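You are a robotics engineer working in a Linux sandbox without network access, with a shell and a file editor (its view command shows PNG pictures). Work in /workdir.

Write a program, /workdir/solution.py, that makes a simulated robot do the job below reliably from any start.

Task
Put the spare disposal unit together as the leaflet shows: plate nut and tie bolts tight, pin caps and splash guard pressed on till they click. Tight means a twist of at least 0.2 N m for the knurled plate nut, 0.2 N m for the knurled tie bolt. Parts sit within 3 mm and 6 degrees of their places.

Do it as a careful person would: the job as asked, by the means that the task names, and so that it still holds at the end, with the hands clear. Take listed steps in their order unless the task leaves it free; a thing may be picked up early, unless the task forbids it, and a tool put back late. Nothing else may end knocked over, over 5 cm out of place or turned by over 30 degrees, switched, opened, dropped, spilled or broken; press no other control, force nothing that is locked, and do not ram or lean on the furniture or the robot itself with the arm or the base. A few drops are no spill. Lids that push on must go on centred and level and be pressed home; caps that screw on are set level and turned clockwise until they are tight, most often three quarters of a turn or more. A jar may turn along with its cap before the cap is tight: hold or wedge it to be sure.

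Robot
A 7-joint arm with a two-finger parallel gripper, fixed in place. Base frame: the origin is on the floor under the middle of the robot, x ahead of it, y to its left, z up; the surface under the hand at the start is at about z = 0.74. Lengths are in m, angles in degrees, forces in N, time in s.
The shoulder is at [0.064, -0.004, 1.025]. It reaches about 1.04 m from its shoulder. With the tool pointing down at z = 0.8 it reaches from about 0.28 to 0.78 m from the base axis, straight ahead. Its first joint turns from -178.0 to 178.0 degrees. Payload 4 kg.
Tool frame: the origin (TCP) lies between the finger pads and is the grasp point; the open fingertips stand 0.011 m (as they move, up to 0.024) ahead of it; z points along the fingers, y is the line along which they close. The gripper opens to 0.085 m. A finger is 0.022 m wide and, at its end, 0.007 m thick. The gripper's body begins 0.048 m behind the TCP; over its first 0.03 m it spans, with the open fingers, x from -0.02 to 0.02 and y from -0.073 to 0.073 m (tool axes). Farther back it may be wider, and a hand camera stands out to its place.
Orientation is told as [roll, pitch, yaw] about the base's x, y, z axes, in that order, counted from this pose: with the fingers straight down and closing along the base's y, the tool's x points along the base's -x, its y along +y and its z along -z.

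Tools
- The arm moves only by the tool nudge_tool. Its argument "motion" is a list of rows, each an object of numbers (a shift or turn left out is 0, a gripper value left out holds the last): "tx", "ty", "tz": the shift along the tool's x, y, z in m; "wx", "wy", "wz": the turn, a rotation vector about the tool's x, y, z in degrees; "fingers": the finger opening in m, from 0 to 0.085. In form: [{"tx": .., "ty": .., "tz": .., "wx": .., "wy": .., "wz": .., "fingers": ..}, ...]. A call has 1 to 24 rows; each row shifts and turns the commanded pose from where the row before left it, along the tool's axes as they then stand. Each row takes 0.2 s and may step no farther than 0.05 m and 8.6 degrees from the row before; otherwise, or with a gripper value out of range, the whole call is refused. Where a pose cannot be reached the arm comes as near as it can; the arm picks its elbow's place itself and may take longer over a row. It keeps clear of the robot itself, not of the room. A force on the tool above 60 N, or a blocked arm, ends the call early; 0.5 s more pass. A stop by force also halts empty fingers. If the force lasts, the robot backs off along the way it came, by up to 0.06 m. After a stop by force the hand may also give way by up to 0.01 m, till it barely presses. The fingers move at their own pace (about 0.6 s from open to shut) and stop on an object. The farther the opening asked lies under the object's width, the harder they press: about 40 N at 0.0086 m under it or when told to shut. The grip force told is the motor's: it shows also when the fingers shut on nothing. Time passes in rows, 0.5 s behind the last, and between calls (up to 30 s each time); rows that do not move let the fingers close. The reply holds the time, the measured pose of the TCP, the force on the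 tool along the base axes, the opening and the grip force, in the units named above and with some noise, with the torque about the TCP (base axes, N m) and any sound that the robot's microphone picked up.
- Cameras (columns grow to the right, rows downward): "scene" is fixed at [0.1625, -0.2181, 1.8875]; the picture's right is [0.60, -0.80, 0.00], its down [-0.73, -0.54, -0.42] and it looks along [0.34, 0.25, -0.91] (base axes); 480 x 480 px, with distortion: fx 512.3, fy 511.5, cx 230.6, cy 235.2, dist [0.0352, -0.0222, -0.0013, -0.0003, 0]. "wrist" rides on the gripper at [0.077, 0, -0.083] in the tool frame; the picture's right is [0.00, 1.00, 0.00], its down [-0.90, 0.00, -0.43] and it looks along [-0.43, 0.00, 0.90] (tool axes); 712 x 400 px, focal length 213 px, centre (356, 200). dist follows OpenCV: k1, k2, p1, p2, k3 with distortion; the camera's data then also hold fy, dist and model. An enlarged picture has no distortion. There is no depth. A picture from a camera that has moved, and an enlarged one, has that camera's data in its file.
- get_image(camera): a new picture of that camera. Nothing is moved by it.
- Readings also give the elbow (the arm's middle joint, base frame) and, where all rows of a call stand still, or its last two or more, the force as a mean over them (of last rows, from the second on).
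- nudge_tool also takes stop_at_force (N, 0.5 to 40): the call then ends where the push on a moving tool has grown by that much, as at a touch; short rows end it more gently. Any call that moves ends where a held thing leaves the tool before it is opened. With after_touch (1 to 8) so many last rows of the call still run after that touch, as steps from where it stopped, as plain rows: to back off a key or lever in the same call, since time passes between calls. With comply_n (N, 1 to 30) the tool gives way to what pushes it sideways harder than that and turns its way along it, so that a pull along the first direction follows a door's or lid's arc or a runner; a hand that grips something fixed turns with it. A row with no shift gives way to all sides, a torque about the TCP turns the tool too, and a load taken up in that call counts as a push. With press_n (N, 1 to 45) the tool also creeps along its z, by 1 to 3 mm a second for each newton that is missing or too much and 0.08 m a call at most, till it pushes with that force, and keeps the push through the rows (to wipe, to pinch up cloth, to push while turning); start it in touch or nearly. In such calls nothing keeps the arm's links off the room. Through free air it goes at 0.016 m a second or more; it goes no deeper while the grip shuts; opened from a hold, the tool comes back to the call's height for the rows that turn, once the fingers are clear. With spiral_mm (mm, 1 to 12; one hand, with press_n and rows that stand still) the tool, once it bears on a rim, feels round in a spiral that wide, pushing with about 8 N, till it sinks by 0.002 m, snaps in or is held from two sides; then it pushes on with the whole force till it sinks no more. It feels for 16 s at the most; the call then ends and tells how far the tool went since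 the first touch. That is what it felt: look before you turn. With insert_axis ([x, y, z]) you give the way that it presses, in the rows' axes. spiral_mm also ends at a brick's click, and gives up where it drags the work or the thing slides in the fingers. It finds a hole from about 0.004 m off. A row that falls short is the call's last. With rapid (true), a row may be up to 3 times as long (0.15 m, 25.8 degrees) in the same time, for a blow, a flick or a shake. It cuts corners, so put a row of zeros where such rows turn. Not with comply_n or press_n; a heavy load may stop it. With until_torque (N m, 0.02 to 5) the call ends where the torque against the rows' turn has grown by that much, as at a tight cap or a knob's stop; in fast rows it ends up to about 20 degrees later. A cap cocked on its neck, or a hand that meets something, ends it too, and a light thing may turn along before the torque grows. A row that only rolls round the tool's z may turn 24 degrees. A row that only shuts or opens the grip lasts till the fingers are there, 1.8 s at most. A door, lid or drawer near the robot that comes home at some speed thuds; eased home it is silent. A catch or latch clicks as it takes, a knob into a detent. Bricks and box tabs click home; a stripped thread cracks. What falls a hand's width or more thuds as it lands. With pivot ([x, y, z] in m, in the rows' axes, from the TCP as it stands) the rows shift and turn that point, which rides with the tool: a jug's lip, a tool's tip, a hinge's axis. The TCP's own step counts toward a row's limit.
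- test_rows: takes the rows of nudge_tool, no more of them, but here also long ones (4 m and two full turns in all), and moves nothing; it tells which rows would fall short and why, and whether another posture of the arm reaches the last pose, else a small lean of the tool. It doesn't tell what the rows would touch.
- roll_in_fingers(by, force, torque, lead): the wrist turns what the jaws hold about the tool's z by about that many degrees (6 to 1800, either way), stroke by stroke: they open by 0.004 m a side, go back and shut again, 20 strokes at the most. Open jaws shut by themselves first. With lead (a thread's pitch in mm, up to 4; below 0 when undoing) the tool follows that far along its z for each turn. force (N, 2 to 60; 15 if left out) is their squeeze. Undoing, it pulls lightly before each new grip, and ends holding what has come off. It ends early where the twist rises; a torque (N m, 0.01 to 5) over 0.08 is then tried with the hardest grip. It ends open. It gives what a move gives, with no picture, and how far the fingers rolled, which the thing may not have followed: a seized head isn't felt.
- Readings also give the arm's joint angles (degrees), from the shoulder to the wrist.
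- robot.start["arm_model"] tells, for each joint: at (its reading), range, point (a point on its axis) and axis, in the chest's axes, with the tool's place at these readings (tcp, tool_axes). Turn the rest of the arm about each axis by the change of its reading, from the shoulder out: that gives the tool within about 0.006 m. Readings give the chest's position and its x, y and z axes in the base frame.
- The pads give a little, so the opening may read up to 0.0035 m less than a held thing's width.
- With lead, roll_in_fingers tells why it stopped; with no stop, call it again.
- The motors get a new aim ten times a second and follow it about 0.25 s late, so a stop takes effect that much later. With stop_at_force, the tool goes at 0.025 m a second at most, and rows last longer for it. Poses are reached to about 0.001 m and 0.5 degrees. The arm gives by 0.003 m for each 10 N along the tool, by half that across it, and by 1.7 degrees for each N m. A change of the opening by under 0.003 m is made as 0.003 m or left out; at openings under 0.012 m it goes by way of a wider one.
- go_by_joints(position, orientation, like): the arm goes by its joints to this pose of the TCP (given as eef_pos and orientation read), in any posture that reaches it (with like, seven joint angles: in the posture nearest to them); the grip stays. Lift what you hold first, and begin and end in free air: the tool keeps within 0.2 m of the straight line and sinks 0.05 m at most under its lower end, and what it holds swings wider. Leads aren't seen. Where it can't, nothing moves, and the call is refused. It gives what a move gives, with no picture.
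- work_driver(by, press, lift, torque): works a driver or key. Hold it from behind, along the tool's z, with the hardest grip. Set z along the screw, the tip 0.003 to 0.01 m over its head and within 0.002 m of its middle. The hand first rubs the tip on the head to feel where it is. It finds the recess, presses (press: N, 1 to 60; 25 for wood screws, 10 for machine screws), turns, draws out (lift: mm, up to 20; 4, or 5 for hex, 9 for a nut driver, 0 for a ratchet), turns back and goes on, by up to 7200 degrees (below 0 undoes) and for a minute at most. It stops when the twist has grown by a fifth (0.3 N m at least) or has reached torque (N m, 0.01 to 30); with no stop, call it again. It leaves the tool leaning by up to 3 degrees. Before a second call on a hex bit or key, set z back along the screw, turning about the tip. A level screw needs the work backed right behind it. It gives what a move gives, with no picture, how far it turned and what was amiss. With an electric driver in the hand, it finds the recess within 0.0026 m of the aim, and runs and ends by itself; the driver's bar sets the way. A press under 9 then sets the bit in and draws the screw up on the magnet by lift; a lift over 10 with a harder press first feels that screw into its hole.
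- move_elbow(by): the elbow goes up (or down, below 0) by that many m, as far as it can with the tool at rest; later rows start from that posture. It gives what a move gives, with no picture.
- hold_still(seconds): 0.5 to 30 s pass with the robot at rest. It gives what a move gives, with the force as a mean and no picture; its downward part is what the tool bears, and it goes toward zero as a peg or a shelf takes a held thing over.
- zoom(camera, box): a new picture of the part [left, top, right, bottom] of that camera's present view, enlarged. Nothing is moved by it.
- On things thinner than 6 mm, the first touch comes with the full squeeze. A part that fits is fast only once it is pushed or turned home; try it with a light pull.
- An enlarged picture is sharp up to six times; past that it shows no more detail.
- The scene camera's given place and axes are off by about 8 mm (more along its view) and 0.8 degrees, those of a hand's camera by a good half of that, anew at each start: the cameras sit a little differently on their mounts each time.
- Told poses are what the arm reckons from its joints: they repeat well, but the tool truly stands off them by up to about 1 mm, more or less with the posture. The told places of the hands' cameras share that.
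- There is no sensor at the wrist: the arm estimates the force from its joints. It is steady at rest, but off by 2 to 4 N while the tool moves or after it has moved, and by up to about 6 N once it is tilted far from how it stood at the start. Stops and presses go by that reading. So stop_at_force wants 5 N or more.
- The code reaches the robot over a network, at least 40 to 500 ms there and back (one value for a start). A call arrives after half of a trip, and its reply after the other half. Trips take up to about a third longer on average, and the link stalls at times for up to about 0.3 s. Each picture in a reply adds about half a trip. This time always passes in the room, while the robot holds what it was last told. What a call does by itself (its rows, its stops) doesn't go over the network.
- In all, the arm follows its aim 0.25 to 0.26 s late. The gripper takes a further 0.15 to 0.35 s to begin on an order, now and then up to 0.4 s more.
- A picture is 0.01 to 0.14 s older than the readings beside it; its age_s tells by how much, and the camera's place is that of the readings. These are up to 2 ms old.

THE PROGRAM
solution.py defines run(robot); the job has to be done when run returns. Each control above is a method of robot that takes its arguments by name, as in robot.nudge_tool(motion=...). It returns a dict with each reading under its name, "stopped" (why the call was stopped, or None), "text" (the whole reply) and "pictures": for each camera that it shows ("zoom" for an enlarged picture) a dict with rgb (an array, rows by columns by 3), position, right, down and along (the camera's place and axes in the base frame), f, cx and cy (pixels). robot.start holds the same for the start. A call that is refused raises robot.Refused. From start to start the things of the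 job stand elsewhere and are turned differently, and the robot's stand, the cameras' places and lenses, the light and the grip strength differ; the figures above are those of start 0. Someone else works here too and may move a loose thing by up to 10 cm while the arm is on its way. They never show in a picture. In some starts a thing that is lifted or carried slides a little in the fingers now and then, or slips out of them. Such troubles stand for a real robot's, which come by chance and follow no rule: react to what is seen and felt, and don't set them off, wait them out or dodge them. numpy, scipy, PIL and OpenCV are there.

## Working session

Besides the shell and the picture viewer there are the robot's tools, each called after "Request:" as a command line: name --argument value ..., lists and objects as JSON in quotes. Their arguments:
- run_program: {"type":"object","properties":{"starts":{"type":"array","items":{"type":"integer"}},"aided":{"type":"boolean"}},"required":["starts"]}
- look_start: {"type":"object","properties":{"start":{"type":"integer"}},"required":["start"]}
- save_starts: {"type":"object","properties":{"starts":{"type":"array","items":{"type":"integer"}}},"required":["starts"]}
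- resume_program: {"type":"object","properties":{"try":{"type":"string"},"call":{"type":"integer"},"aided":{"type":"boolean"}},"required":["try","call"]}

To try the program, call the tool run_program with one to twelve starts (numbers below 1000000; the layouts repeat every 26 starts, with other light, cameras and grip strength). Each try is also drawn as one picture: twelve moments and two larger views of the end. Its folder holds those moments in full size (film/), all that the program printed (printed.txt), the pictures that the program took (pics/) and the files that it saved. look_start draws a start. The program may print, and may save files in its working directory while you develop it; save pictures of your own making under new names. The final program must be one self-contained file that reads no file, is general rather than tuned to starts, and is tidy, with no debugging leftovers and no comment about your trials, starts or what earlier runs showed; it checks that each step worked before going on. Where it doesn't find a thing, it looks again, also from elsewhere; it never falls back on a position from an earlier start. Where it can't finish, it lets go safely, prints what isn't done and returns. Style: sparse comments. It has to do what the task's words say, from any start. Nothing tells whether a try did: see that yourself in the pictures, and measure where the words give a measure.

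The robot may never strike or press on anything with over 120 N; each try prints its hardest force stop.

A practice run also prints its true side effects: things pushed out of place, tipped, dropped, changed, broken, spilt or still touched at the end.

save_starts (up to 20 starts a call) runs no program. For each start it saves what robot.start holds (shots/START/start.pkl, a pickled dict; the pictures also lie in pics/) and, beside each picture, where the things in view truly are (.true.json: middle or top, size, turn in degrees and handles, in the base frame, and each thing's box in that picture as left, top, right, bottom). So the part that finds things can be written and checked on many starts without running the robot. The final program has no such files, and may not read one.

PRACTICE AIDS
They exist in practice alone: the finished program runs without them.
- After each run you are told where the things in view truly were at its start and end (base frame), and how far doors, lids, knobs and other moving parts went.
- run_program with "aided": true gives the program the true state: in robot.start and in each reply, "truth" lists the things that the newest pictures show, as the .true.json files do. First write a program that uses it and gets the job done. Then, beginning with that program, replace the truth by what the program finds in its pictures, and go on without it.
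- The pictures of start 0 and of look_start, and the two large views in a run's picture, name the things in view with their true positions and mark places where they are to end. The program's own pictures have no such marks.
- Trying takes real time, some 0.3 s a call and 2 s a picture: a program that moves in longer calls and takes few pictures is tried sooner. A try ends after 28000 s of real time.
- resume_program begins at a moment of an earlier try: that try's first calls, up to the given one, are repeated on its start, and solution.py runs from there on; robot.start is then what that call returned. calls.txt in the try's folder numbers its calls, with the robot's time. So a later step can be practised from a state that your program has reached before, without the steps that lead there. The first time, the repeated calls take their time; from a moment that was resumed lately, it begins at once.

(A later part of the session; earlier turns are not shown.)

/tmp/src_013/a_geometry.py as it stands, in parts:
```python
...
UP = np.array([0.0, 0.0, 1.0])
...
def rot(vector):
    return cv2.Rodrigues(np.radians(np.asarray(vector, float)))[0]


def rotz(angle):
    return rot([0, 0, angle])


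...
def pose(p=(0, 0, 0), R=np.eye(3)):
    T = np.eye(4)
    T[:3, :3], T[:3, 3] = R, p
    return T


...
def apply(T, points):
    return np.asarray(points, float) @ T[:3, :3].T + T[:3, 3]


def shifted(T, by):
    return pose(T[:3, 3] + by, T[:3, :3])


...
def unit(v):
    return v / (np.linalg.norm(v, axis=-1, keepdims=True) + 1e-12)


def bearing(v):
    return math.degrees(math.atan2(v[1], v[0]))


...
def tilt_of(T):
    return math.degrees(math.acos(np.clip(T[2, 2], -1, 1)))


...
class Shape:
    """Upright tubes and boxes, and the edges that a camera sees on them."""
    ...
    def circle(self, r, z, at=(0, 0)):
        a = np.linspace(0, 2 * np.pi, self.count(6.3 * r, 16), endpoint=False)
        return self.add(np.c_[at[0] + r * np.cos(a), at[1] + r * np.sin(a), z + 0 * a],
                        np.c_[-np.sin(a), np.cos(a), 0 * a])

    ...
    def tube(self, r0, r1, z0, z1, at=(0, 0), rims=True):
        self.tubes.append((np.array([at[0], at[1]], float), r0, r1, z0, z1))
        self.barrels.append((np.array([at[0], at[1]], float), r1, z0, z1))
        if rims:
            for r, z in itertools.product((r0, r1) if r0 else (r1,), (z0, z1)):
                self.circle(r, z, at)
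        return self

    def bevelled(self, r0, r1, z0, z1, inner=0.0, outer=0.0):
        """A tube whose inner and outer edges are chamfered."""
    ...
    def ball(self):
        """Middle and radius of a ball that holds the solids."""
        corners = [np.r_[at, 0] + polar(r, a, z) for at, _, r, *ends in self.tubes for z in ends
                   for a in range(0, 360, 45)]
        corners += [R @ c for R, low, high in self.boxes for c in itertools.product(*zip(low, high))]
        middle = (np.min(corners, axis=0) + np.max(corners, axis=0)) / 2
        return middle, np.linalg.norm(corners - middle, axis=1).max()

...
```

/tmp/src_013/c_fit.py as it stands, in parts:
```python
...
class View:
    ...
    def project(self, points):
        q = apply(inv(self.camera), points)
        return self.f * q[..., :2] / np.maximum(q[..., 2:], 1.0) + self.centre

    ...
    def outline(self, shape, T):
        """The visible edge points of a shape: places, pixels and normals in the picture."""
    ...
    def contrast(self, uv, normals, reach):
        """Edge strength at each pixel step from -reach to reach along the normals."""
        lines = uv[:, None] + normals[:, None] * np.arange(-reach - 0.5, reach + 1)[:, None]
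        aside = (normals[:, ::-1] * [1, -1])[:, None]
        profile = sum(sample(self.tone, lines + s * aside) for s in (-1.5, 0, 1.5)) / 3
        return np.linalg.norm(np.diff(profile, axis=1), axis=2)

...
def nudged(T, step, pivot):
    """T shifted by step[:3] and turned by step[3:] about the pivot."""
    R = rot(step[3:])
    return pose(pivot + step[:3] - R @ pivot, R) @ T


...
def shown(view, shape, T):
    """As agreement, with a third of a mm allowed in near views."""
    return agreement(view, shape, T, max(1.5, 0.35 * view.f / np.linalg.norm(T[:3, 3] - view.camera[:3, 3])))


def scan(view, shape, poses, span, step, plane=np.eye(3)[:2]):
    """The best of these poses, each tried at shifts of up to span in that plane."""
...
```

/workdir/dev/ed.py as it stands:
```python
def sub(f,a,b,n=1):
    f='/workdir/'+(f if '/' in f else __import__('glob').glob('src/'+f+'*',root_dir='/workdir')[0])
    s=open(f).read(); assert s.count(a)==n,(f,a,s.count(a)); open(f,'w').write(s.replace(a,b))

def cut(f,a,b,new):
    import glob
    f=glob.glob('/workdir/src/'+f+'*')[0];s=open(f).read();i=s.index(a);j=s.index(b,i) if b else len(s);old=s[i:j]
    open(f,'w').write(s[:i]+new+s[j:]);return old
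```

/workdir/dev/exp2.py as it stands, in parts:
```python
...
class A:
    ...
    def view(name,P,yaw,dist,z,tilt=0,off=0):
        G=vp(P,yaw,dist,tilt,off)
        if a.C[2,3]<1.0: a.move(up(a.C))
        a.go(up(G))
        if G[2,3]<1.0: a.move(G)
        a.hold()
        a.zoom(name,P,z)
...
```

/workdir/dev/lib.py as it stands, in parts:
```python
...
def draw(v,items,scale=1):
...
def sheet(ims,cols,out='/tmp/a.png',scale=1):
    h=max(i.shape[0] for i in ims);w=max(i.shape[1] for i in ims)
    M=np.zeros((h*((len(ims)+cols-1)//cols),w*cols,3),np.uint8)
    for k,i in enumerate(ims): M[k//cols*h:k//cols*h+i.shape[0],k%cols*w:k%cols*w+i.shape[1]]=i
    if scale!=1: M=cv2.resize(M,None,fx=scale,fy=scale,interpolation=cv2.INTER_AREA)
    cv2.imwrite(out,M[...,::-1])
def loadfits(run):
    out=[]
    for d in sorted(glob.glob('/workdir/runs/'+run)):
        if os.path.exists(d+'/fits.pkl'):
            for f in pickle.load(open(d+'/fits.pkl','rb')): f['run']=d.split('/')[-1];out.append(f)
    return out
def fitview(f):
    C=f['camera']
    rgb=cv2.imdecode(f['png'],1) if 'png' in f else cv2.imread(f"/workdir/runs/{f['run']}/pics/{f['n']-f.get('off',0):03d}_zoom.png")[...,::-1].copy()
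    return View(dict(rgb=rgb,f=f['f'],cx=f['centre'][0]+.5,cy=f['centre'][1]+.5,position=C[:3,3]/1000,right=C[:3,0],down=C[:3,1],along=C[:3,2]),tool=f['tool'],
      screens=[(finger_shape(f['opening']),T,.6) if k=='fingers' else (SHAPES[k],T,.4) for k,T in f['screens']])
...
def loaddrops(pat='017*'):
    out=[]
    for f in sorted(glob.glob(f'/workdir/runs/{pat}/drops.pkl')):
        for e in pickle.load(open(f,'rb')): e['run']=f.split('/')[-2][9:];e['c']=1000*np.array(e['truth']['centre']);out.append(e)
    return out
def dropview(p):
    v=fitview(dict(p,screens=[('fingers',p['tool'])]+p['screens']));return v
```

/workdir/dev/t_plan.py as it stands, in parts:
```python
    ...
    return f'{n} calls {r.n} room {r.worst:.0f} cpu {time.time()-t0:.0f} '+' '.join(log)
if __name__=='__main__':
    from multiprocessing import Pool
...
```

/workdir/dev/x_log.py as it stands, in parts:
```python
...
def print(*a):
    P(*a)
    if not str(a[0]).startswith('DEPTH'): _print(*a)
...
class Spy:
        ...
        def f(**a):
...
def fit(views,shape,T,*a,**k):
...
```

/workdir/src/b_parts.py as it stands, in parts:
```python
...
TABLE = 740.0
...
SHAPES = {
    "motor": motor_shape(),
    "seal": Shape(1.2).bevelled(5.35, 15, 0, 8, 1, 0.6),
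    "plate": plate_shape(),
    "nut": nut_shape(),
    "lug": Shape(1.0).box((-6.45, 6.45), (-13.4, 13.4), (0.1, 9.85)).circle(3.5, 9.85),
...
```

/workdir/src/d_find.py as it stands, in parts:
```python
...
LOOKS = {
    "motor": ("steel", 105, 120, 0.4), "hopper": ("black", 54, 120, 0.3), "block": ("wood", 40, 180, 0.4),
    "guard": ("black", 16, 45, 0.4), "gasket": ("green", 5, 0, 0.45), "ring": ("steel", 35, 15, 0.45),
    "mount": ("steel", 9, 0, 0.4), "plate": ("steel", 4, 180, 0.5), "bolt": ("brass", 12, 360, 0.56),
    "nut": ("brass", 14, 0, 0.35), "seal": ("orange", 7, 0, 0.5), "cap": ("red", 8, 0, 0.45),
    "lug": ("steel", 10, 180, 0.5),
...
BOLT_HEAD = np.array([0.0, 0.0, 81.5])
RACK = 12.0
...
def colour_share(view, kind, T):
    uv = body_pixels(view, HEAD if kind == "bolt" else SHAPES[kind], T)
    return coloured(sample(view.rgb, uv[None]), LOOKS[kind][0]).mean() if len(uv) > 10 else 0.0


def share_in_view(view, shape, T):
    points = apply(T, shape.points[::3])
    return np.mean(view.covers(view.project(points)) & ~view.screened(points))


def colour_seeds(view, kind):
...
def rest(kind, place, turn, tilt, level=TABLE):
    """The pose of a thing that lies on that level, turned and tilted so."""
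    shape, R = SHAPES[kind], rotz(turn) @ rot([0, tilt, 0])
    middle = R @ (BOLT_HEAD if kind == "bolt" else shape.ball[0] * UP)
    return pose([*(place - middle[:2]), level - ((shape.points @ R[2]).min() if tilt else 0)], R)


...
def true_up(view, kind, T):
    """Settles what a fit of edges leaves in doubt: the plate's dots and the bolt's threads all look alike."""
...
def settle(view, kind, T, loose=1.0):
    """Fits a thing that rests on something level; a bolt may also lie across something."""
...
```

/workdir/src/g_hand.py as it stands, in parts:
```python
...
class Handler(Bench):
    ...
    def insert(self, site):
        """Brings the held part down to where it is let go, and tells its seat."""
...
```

View /tmp/a.png

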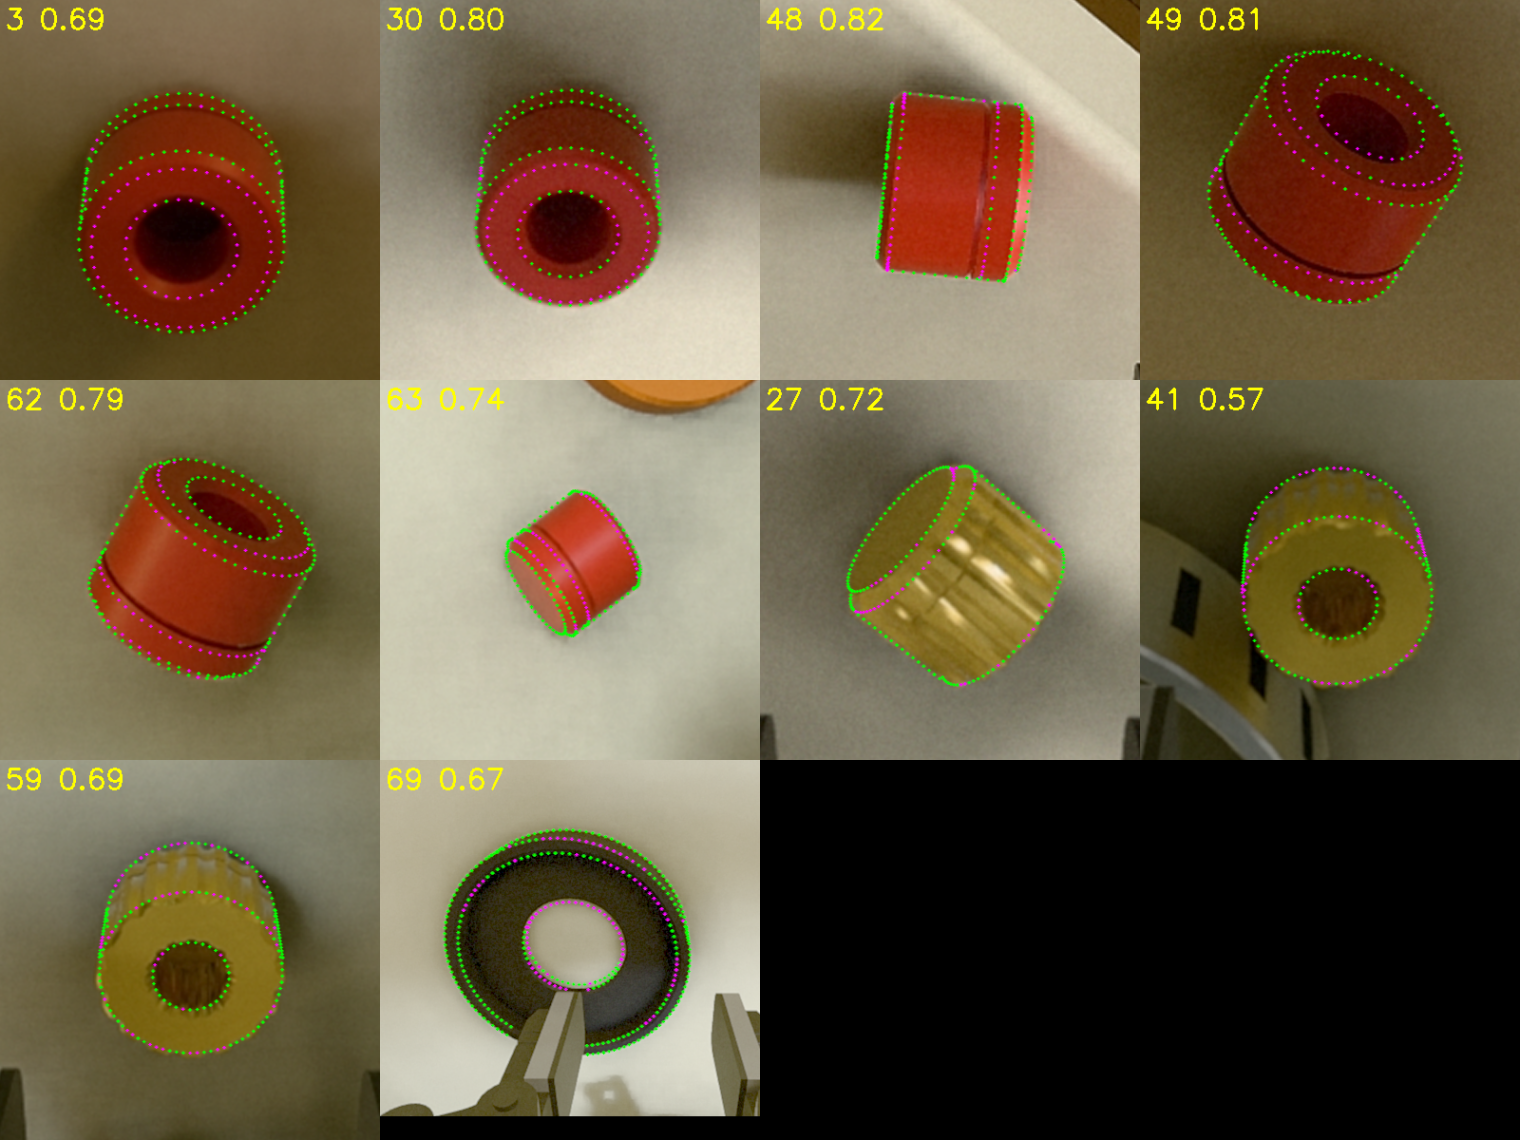

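```bash
cd /workdir/dev && cat > /tmp/t.py <<'EOF'
import sys; sys.path.insert(0,'/workdir/dev')
from lib import *
D=loaddrops();S={}
for i in (3,30,48,49,62,41,59,69):
    e=D[i];k=e['kind'];sh=SHAPES[k];v=dropview(e['close']);tilt=90*round(e['truth']['tilt']/90)
    s2=Shape(.8).bevelled(0,7,0,11,0,.9).circle(3.2,0).circle(7,7.6) if k=='cap' else sh
    T=scan(v,s2,[rest(k,e['c'][:2],a,tilt) for a in range(0,360,5)],2,.4);T=fit([v],sh,T,[2,2,.3,0,0,5]);S[i]=(v,T,sh)
def prof(I,circles):
    out=[]
    for r,z in circles:
        g=[]
        for i in I:
            v,T,sh=S[i];c=Shape(.5).circle(r,z);v.screens[1:]=[(sh,T,-.3)] if r==7 else []
            P,uv,n=v.outline(c,T)
            if len(P): g.append(v.contrast(uv,n,0).mean())
        out.append(f'{r:.1f},{z:.1f}:{np.mean(g):.2f}')
    print(' '.join(out))
prof((3,30,48,49,62),[(7,z) for z in np.arange(6.8,8.6,.15)])
for z in(0,.6): prof((3,30,49,62),[(r,z) for r in np.arange(2.8,4.2,.15)])
prof((41,59),[(r,0) for r in np.arange(4.4,6.4,.2)])
for z in(8,10,12,14,16): prof((69,),[(r,z) for r in np.arange(19.5,23,.5)])
prof((69,),[(r,.3) for r in np.arange(42,45.5,.4)])
EOF
python /tmp/t.py
```

```text
7.0,6.8:0.37 7.0,7.0:0.48 7.0,7.1:0.70 7.0,7.3:0.77 7.0,7.4:0.53 7.0,7.6:0.54 7.0,7.7:0.83 7.0,7.9:0.75 7.0,8.0:0.57 7.0,8.2:0.48 7.0,8.3:0.43 7.0,8.5:0.39
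2.8,0.0:0.31 2.9,0.0:0.27 3.1,0.0:0.23 3.2,0.0:0.24 3.4,0.0:0.28 3.5,0.0:0.33 3.7,0.0:0.37 3.8,0.0:0.44 4.0,0.0:0.53 4.1,0.0:0.51
2.8,0.6:0.47 2.9,0.6:0.60 3.1,0.6:0.71 3.2,0.6:0.70 3.4,0.6:0.56 3.5,0.6:0.40 3.7,0.6:0.27 3.8,0.6:0.23 4.0,0.6:0.22 4.1,0.6:0.21
4.4,0.0:0.31 4.6,0.0:0.46 4.8,0.0:0.60 5.0,0.0:0.67 5.2,0.0:0.64 5.4,0.0:0.58 5.6,0.0:0.65 5.8,0.0:0.79 6.0,0.0:0.86 6.2,0.0:0.76
19.5,8.0:0.70 20.0,8.0:0.65 20.5,8.0:0.61 21.0,8.0:0.63 21.5,8.0:0.60 22.0,8.0:0.55 22.5,8.0:0.56
19.5,10.0:1.19 20.0,10.0:1.00 20.5,10.0:0.92 21.0,10.0:0.80 21.5,10.0:0.67 22.0,10.0:0.77 22.5,10.0:1.04
19.5,12.0:0.57 20.0,12.0:0.93 20.5,12.0:1.34 21.0,12.0:1.37 21.5,12.0:1.28 22.0,12.0:1.56 22.5,12.0:0.89
19.5,14.0:0.49 20.0,14.0:0.43 20.5,14.0:0.45 21.0,14.0:1.02 21.5,14.0:2.07 22.0,14.0:2.22 22.5,14.0:1.02
19.5,16.0:0.41 20.0,16.0:0.60 20.5,16.0:0.87 21.0,16.0:0.84 21.5,16.0:0.65 22.0,16.0:0.84 22.5,16.0:1.32
42.0,0.3:0.09 42.4,0.3:0.16 42.8,0.3:0.22 43.2,0.3:0.21 43.6,0.3:0.17 44.0,0.3:0.11 44.4,0.3:0.13 44.8,0.3:0.27 45.2,0.3:0.29
```

```bash
cd /workdir/dev && cat > /tmp/t.py <<'EOF'
import sys; sys.path.insert(0,'/workdir/dev')
from lib import *
F=[f for f in loadfits('017*') if f['kind']=='guard' and f['who']=='confirm']
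s=Shape(2.5).tube(43.3, 48.45, 0.3, 15.6, rims=False).tube(21, 48, 11, 16, rims=False);s.barrels.pop();s.circle(48.45, 0.3).circle(48.45, 15.6)
S=[(v,fit([v],s,f['T'],[2,2,.2,0,0,0])) for f in F for v in [fitview(f)]]
print([round(shown(v,SHAPES['guard'],f['T']),2) for (v,T),f in zip(S,F)])
for z in(10,11,12,13,14,15,16):
    out=[]
    for r in np.arange(20,23.1,.4):
        g=[]
        for v,T in S:
            P,uv,n=v.outline(Shape(.5).circle(r,z),T);far=(P-T[:3,3])[:,:2]@unit((T[:3,3]-v.camera[:3,3])[:2])/r
            c=v.contrast(uv,n,0)[:,0];g.append([c[far>.7].mean(),c[abs(far)<.4].mean(),c[far<-.7].mean()])
        out.append(f'{r:.1f}:'+'/'.join(f'{x:.1f}' for x in np.nanmean(g,0)))
    print(z,' '.join(out))
sheet([(255*(draw(v,[(SHAPES['guard'],T)])/255.)**.5).astype(np.uint8) for v,T in S[:2]],2)
EOF
python /tmp/t.py 2>/dev/null
```

```text
[0.61, 0.78, 0.67, 0.82, 0.81]
10 20.0:0.1/0.1/1.4 20.4:0.1/0.1/1.2 20.8:0.1/0.1/0.7 21.2:0.1/0.2/0.3 21.6:0.1/0.3/0.1 22.0:0.1/0.5/0.1 22.4:0.1/0.7/0.1 22.8:0.2/0.5/0.1
11 20.0:0.1/0.1/0.8 20.4:0.1/0.1/1.5 20.8:0.1/0.1/1.3 21.2:0.1/0.1/0.6 21.6:0.1/0.3/0.3 22.0:0.2/0.7/0.1 22.4:0.4/0.7/0.1 22.8:0.6/0.4/0.1
12 20.0:0.1/0.1/0.2 20.4:0.1/0.1/0.8 20.8:0.1/0.1/1.6 21.2:0.1/0.1/1.3 21.6:0.3/0.4/0.5 22.0:0.5/0.8/0.2 22.4:0.6/0.6/0.1 22.8:0.3/0.3/0.1
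13 20.0:0.1/0.1/0.1 20.4:0.1/0.1/0.2 20.8:0.2/0.1/0.8 21.2:0.4/0.2/1.8 21.6:0.6/0.6/1.3 22.0:0.4/0.9/0.5 22.4:0.2/0.5/0.2 22.8:0.2/0.3/0.1
14 20.0:0.2/0.1/0.1 20.4:0.3/0.1/0.1 20.8:0.6/0.1/0.2 21.2:0.5/0.3/0.8 21.6:0.3/0.7/1.9 22.0:0.1/0.7/1.2 22.4:0.4/0.4/0.4 22.8:0.7/0.3/0.2
15 20.0:0.5/0.1/0.1 20.4:0.6/0.1/0.1 20.8:0.3/0.3/0.1 21.2:0.1/0.5/0.2 21.6:0.3/0.5/0.8 22.0:0.7/0.6/2.0 22.4:0.6/0.4/1.1 22.8:0.3/0.3/0.3
16 20.0:0.4/0.1/0.1 20.4:0.2/0.2/0.1 20.8:0.2/0.4/0.1 21.2:0.6/0.4/0.1 21.6:0.7/0.5/0.2 22.0:0.3/0.5/0.9 22.4:0.2/0.4/2.0 22.8:0.5/0.4/1.0
```

View /tmp/a.png

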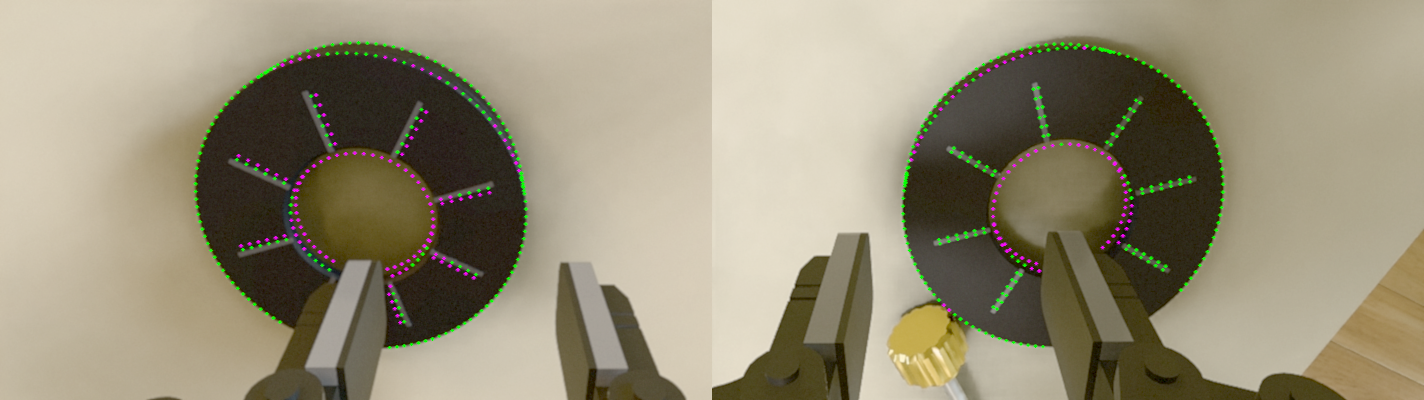

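```bash
cd /workdir/dev && grep -h -A6 'confirm guard' ../runs/017*/out.txt | grep 'f=21' | cut -c1-110; cat > /tmp/e7.py <<'EOF'
import sys; sys.path.insert(0,'/workdir/dev')
from ed import sub,cut
sub('b_','.circle(10.92, 20)\n','''.circle(10.92, 20).circle(6, 0)


def cap_shape():
    s = Shape(0.8).tube(0, 7, 0.9, 10.1, rims=False).tube(0, 6.1, 0.9, 11, rims=False).tube(4.05, 6.1, 0, 1, rims=False)
    del s.barrels[1:]
    for r, z in ((3.15, 0.9), (4.05, 0), (7, 0.9), (7, 7.25), (7, 7.8), (7, 10.1), (6.1, 11)):
        s.circle(r, z)
    return s
''')
sub('b_','Shape(0.8).bevelled(0, 7, 0, 11, 0, 0.9)','cap_shape()')
sub('b_','.tube(21, 48, 11, 16, rims=False)','.tube(22.8, 48, 11.5, 16, rims=False)')
sub('b_','.circle(21, 16).circle(21, 11)','.circle(22, 14.9).circle(22, 12.3).circle(45, 0.3)')
sub('b_','''.circle(38.2, 85.7)
''','''.circle(38.2, 85.7)
''')
sub('d_','''TILTS = defaultdict(lambda: (0,), bolt=(82.6,))''','''# The tilts at which a thing can rest; it is laid out at the first.
TILTS = defaultdict(lambda: (0,), bolt=(82.6,), nut=(0, 90, 180), cap=(0, 90, 180), lug=(0, 90), guard=(0, 180))''')
cut('d_','def rest(kind','def true_up','''def focus(kind, T):
    """The point by which a thing is spotted."""
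    return apply(T, BOLT_HEAD if kind == "bolt" else SHAPES[kind].ball[0] * UP)


def underside(kind, T):
    return T[2, 3] if tilt_of(T) < 0.1 else apply(T, SHAPES[kind].points)[:, 2].min()


def rest(kind, place, turn, tilt, level=TABLE):
    """The pose of a thing that lies on that level, turned and tilted so."""
    T = pose(R=rotz(turn) @ rot([0, tilt, 0]))
    return shifted(T, [*(place[:2] - focus(kind, T)[:2]), level - underside(kind, T)])


def resting_poses(kind, place, turn, tilt, level):
    turns = np.arange(0, 360 if tilt % 180 else max(LOOKS[kind][2], 1), 3)
    if kind in ("lug", "block"):
        turns = turn + np.arange(-6, 7, 2)
    return [rest(kind, place, a, tilt, level) for a in turns]


def grounded(view, kind, T, level):
    """T, moved along the line of sight till it lies on that level."""
    ray = focus(kind, T) - view.camera[:3, 3]
    return shifted(T, ray * (level - underside(kind, T)) / ray[2])


''')
cut('d_','def likeness(','def find_rack','''def tumbled(view, kind, T):
    """The best fit near T for each side on which the thing may lie."""
    turn, level = bearing(T[:, 1]) - 90, underside(kind, T)
    for tilt in TILTS[kind]:
        poses = resting_poses(kind, focus(kind, T), turn, tilt, level)[::2]
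        yield settle(view, kind, scan(view, SHAPES[kind], [scan(view, SHAPES[kind], poses, 6, 1)], 1, 0.25))


def leaning(view, kind, T):
    """The best fit near T of a thing that leans on another."""
    shape, level = SHAPES[kind], underside(kind, T)
    for step, span in ((7, 0.3), (2, 0.08), (0.7, 0.03)):
        turns = [np.r_[0, 0, 0, step * x, step * y, 0] for x, y in itertools.product(range(-5, 6), repeat=2)
                 if math.hypot(x, y) < (5.5 if step > 2 else 3.5)]
        poses = [grounded(view, kind, nudged(T, turn, focus(kind, T)), level) for turn in turns]
        T = scan(view, shape, poses, span * shape.ball[1], span * shape.ball[1] / 7)
    return fit([view], shape, T, [3, 3, 3, 5, 5, 3], (8, 6, 4, 3, 2, 2), pivot=focus(kind, T))


def likeness(view, kind, T):
    """How well the picture bears out such a thing at T; at least 1 if it is there."""
    if colour_share(view, kind, T) < 0.4:
        return 0.0
    return shown(view, SHAPES[kind], T) / LOOKS[kind][3]


def detect(view, kind, shelves=()):
    """Things of this kind on the table or on these other levels, as (likeness, pose), best first."""
    found = []
    for level in {TABLE, TABLE + RACK * (kind == "gasket"), *shelves}:
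        by_colour = kind in ("bolt", "nut", "seal", "cap")
        for place, turn in (colour_seeds if by_colour else face_seeds)(view, kind, level):
            poses = resting_poses(kind, place, turn, TILTS[kind][0], level)
            if kind != "bolt" and colour_share(view, kind, poses[0]) < 0.25:
                continue
            T = settle(view, kind, scan(view, SHAPES[kind], poses, 6, 1.2), 6.0)
            seen = share_in_view(view, SHAPES[kind], T)
            if seen > 0.55:
                score = likeness(view, kind, T) * (0.55 + 0.45 * seen) - 0.02 * abs(T[2, 3] - poses[0][2, 3])
                found.append((score, T if kind == "bolt" else grounded(view, kind, T, level)))
    return sorted(found, key=lambda f: -f[0])


''')
sub('d_','def colour_seeds(view, kind):','def colour_seeds(view, kind, level):')
sub('d_','rows[i]], TABLE + height)','rows[i]], level + height)')
sub('d_','rest(kind, apply(T, BOLT_HEAD)[:2], ','rest(kind, focus(kind, T), ')
EOF
python /tmp/e7.py; cat > t_drop.py <<'EOF'
from lib import *
import time
def cen(k,T): p=SHAPES[k].points;return apply(T,(p.min(0)+p.max(0))/2)
def one(i):
    e=D[i];k=e['kind'];sh=SHAPES[k];c=e['c'];t0=time.time()
    if c[2]<700: return None
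    v=dropview(e['wide']);F=detect(v,k)
    uv=v.project(c);d=lambda T:np.linalg.norm(v.project(cen(k,T))-uv)
    good=[f for f in F if d(f[1])<25];bad=[f for f in F if d(f[1])>=25]
    out=f"{i} {k} t{e['truth']['tilt']} z{c[2]-740:.0f}: wide {good[0][0] if good else 0:.2f}/{bad[0][0] if bad else 0:.2f}"
    if good:
      T=good[0][1]
      for name in('zoom','close'):
        if name not in e: continue
        v=dropview(e[name]);T0=settle(v,k,true_up(v,k,settle(v,k,scan(v,sh,[T],6,.6))))
        R=[(shown(v,sh,P),P) for P in [T0]+(list(tumbled(v,k,T0)) if len(TILTS[k])>1 else [])]
        s,T=max(R,key=lambda r:r[0]);L=leaning(v,k,T);sl=shown(v,sh,L)
        out+=f" | {name} "+' '.join(f'{r[0]:.2f}' for r in R)+f' L{tilt_of(L):.0f}:{sl:.2f}'
        if sl>s+.08: T=L
        out+=f' => t{tilt_of(T):.0f} e{np.linalg.norm(cen(k,T)-c):.1f}'
    return out
D=loaddrops()
if __name__=='__main__':
    from multiprocessing import Pool
    cv2.setNumThreads(1)
    for r in Pool(2).imap(one,sorted(range(len(D)),key=lambda i:D[i]['kind'])):
        if r: print(r.replace('0.','.'),flush=True)
EOF
time python t_drop.py
```

```text
   #364 t=643 1 rows f=21.6  -> [ 619.6 -400.   769.2] F[0.1, 0.6, -0.4] w=25.5/22 j3=-1 j7=-134   
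   #321 t=661 1 rows f=21.6  -> [719.5 336.4 771.9] F[0.6, 0.4, -1.2] w=26.4/17 j3=-1 j7=49 stops so far: 1, t
   #356 t=643 1 rows f=21.6  -> [485.7 -82.2 769.6] F[1.4, -1.2, -0.1] w=25.2/14 j3=-0 j7=120   
   #332 t=642 1 rows f=21.6  -> [ 670.  -219.1  769.4] F[1.1, -0.3, 1.9] w=25.5/16 j3=2 j7=-143   
   #329 t=664 1 rows f=21.6  -> [ 744.9 -222.7  769.6] F[1.3, 2.3, -1.2] w=25.6/17 j3=2 j7=98 stops so far: 1,
9 bolt t82 z8: wide 1.39/.76 | zoom .73 L49:.55 => t83 e1.9 | close .59 L83:.58 => t83 e2.3
22 bolt t82 z8: wide 1.16/.39 | zoom .78 L41:.61 => t83 e1.6 | close .66 L83:.70 => t83 e1.1
23 bolt t82 z8: wide 1.26/1.13 | zoom .66 L47:.47 => t83 e3.3 | close .55 L82:.74 => t82 e.8
34 bolt t82 z53: wide .00/1.27
35 bolt t82 z8: wide 1.46/1.18 | zoom .77 L37:.50 => t83 e.7 | close .72 L82:.64 => t83 e.8
36 bolt t82 z8: wide 1.51/.00 | zoom .78 L123:.46 => t83 e.2 | close .83 L52:.53 => t83 e.3
53 bolt t82 z8: wide 1.53/.72 | zoom .81 L84:.70 => t83 e.4 | close .75 L48:.39 => t83 e.4
54 bolt t82 z8: wide 1.57/1.39 | zoom .78 L37:.47 => t83 e.3 | close .87 L81:.87 => t83 e.8
66 bolt t82 z8: wide 1.44/1.10 | zoom .81 L37:.55 => t83 e.6 | close .82 L53:.44 => t83 e.8
67 bolt t82 z8: wide .00/.96
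3 cap t180 z5: wide 1.68/.00 | zoom .54 .51 .50 .65 L154:.49 => t180 e1.6 | close .85 .57 .47 .85 L180:.85 => t180 e1.7
17 cap t0 z5: wide 2.12/.00 | zoom .92 .91 .39 .58 L5:.99 => t0 e.9 | close .77 .77 .44 .58 L30:.75 => t0 e.8
18 cap t180 z5: wide -.02/.00 | zoom .78 .78 .48 .84 L178:.90 => t180 e.6
29 cap t0 z5: wide 2.10/.00 | zoom .94 .95 .31 .69 L3:.99 => t0 e1.1 | close .78 .78 .54 .64 L33:.72 => t0 e.5
30 cap t180 z5: wide 2.04/.00 | zoom .69 .69 .36 .79 L170:.96 => t170 e2.5 | close .65 .64 .56 .87 L180:.89 => t180 e2.9
48 cap t90 z7: wide 1.92/.00 | zoom .48 .49 .86 .45 L89:.84 => t90 e.9 | close .89 .47 .79 .49 L89:.88 => t90 e.4
49 cap t90 z7: wide 1.79/.00 | zoom .52 .53 .74 .53 L90:.76 => t90 e.5 | close .87 .52 .86 .51 L90:.89 => t90 e1.1
62 cap t90 z7: wide 1.79/.00 | zoom .45 .44 .66 .38 L89:.78 => t89 e1.7 | close .90 .49 .89 .48 L90:.89 => t89 e1.2
63 cap t90 z7: wide 1.82/.00 | zoom .39 .40 .82 .41 L89:.85 => t90 e.8
6 gasket t85 z62: wide .00/.00
20 gasket t0 z15: wide 2.03/.00 | zoom .83 L1:.84 => t0 e.4 | close .79 L0:.77 => t0 e.3
32 gasket t1 z15: wide 2.06/.00 | zoom .70 L6:.81 => t6 e1.2 | close .50 L0:.80 => t0 e.8
51 gasket t0 z15: wide 2.05/.00 | zoom .92 L1:.94 => t0 e.5 | close .94 L1:.94 => t0 e.4
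12 guard t145 z34: wide .66/.62 | zoom .27 .28 .28 L144:.71 => t144 e2.0
25 guard t0 z8: wide 2.34/-.00 | zoom .94 .93 .53 L0:.93 => t0 e1.0 | close .86 .87 .46 L1:.88 => t0 e.7
38 guard t0 z8: wide 2.19/-.01 | zoom .95 .95 .56 L0:.94 => t0 e.4 | close .92 .92 .55 L0:.91 => t0 e.6
56 guard t161 z23: wide 1.31/-.02 | zoom .51 .50 .46 L17:.67 => t17 e1.8 | close .40 .36 .42 L160:.84 => t160 e.9
69 guard t180 z8: wide 1.44/-.01 | zoom .59 .58 .92 L180:.92 => t180 e1.2 | close .82 .53 .82 L180:.83 => t180 e1.1
7 hopper t0 z43: wide 2.52/.55 | zoom .81 L0:.82 => t0 e2.1 | close .76 L0:.75 => t0 e1.2
21 hopper t0 z43: wide .00/2.75
33 hopper t0 z43: wide .91/2.98 | zoom .71 L1:.72 => t0 e24.6 | close .69 L0:.69 => t0 e24.7
52 hopper t94 z54: wide .00/.00
65 hopper t180 z43: wide 1.34/.75 | zoom .41 L6:.45 => t0 e4.4 | close .30 L21:.38 => t0 e1.6
2 lug t0 z5: wide 1.44/-.03 | zoom .76 .79 .62 L18:.83 => t0 e1.8 | close .80 .80 .43 L1:.79 => t0 e1.6
16 lug t0 z5: wide 1.65/-.01 | zoom .77 .73 .76 L5:.80 => t0 e.9 | close .71 .40 .95 L91:.95 => t90 e5.5
28 lug t0 z9: wide 1.80/.91 | zoom .93 .93 .84 L11:.80 => t0 e4.0 | close .81 .87 .52 L2:.88 => t0 e2.4
42 lug t180 z5: wide 1.48/1.24 | zoom .82 .81 .50 L11:.82 => t0 e.7 | close .95 .95 .56 L1:.94 => t0 e1.0
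46 lug t0 z5: wide 1.96/1.32 | zoom .94 .95 .53 L2:.94 => t0 e1.7 | close .90 .92 .65 L4:.94 => t0 e1.2
47 lug t0 z5: wide 1.80/1.40 | zoom .91 .86 .37 L7:.88 => t0 e.3 | close .90 .89 .60 L1:.89 => t0 e1.1
60 lug t180 z5: wide 1.85/.84 | zoom .76 .82 .55 L4:.84 => t0 e1.0 | close .92 .92 .61 L1:.93 => t0 e1.0
61 lug t0 z5: wide 1.67/.00 | zoom .93 .93 .83 L0:.93 => t0 e1.0 | close .81 .81 .41 L1:.82 => t0 e1.0
11 mount t0 z4: wide 1.83/.00 | zoom .69 L2:.74 => t0 e3.2 | close .77 L0:.76 => t0 e2.2
24 mount t33 z34: wide .00/.00
37 mount t0 z4: wide 2.09/.00 | zoom .72 L2:.73 => t0 e.4 | close .69 L0:.73 => t0 e.6
55 mount t174 z11: wide 1.95/.00 | zoom .58 L6:.89 => t6 e.4 | close .85 L7:.87 => t6 e.3
68 mount t0 z4: wide 1.99/.00 | zoom .70 L2:.72 => t0 e1.0 | close .77 L0:.77 => t0 e1.0
15 nut t0 z10: wide 2.20/1.02 | zoom .79 .79 .34 .54 L6:.77 => t0 e.5 | close .80 .79 .35 .65 L1:.76 => t0 e.6
27 nut t88 z13: wide 1.85/-.01 | zoom .38 .36 .51 .43 L56:.42 => t90 e7.0 | close .38 .40 .67 .39 L88:.78 => t88 e.2
41 nut t180 z10: wide 1.65/1.09 | zoom .35 .33 .27 .72 L178:.79 => t180 e.9 | close .70 .46 .35 .72 L178:.71 => t180 e.7
45 nut t0 z10: wide 2.57/.92 | zoom .77 .76 .34 .61 L12:.68 => t0 e.3 | close .77 .77 .49 .66 L0:.77 => t0 e.3
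59 nut t180 z10: wide 2.11/.77 | zoom .55 .56 .36 .81 L179:.79 => t180 e.9 | close .81 .55 .42 .80 L180:.80 => t180 e.9
1 plate t0 z11: wide 1.72/.24 | zoom .86 L1:.79 => t0 e2.4 | close .86 L0:.84 => t0 e2.0
40 plate t0 z11: wide 1.84/.00 | zoom .99 L0:.99 => t0 e.2 | close .86 L1:.90 => t0 e.1
44 plate t0 z11: wide 1.89/.50 | zoom .98 L0:.98 => t0 e.6 | close .89 L0:.89 => t0 e.5
58 plate t0 z11: wide 1.86/.32 | zoom .99 L0:.99 => t0 e.9 | close .87 L0:.87 => t0 e.7
5 ring t0 z17: wide 1.74/.49 | zoom .86 L1:.85 => t0 e1.9 | close .79 L0:.79 => t0 e2.1
19 ring t0 z17: wide 2.00/.58 | zoom .85 L1:.88 => t0 e1.5 | close .86 L0:.86 => t0 e1.0
31 ring t0 z17: wide 1.82/.00 | zoom .81 L0:.81 => t0 e1.1 | close .81 L0:.81 => t0 e.8
50 ring t5 z22: wide 1.68/.64 | zoom .61 L5:.84 => t5 e.6 | close .89 L5:.89 => t5 e.5
64 ring t3 z20: wide 1.65/.87 | zoom .76 L2:.88 => t2 e1.0 | close .89 L3:.89 => t2 e.6
0 seal t0 z4: wide 1.80/.47 | zoom .71 L2:.70 => t0 e2.1 | close .76 L0:.76 => t0 e1.5
13 seal t152 z10: wide 1.47/.40 | zoom .49 L5:.53 => t0 e6.0 | close .33 L29:.82 => t29 e1.7
26 seal t180 z4: wide 1.71/.00 | zoom .75 L3:.74 => t0 e.3 | close .00 L46:.00 => t0 e.3
39 seal t0 z4: wide 1.86/.00 | zoom .71 L1:.71 => t0 e.3
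43 seal t180 z4: wide 1.77/.00 | zoom .78 L1:.77 => t0 e.7 | close .83 L0:.82 => t0 e.7
57 seal t0 z4: wide 1.86/.00 | zoom .77 L1:.76 => t0 e.4 | close .85 L0:.85 => t0 e.5
real	1m22.434s
user	2m40.069s
sys	0m0.755s
```

```bash
cd /workdir/dev && cat > /tmp/t.py <<'EOF'
import sys; sys.path.insert(0,'/workdir/dev')
from lib import *
D=loaddrops();ims=[]
e=D[16];v=dropview(e['close']);sh=SHAPES['lug'];T=rest('lug',e['c'],e['truth']['yaw'],0);print(e['truth2'])
for P in tumbled(v,'lug',T): print(shown(v,sh,P));ims.append(draw(v,[(sh,P)]))
for i in(67,18,34,28):
    e=D[i];v=dropview(e['wide']);im=v.rgb.copy();cv2.circle(im,tuple(v.project(e['c']).astype(int)),40,(255,0,255),1);ims.append(im)
sheet(ims,2,scale=.9)
EOF
python /tmp/t.py
```

```text
{'name': 'swivel lug', 'centre': [0.38, 0.612, 0.745], 'size': [0.013, 0.027, 0.01], 'yaw': 87.0, 'tilt': 0, 'foot_top_z': [0.74, 0.75]}
0.9359554648399353
0.9381044507026672
```

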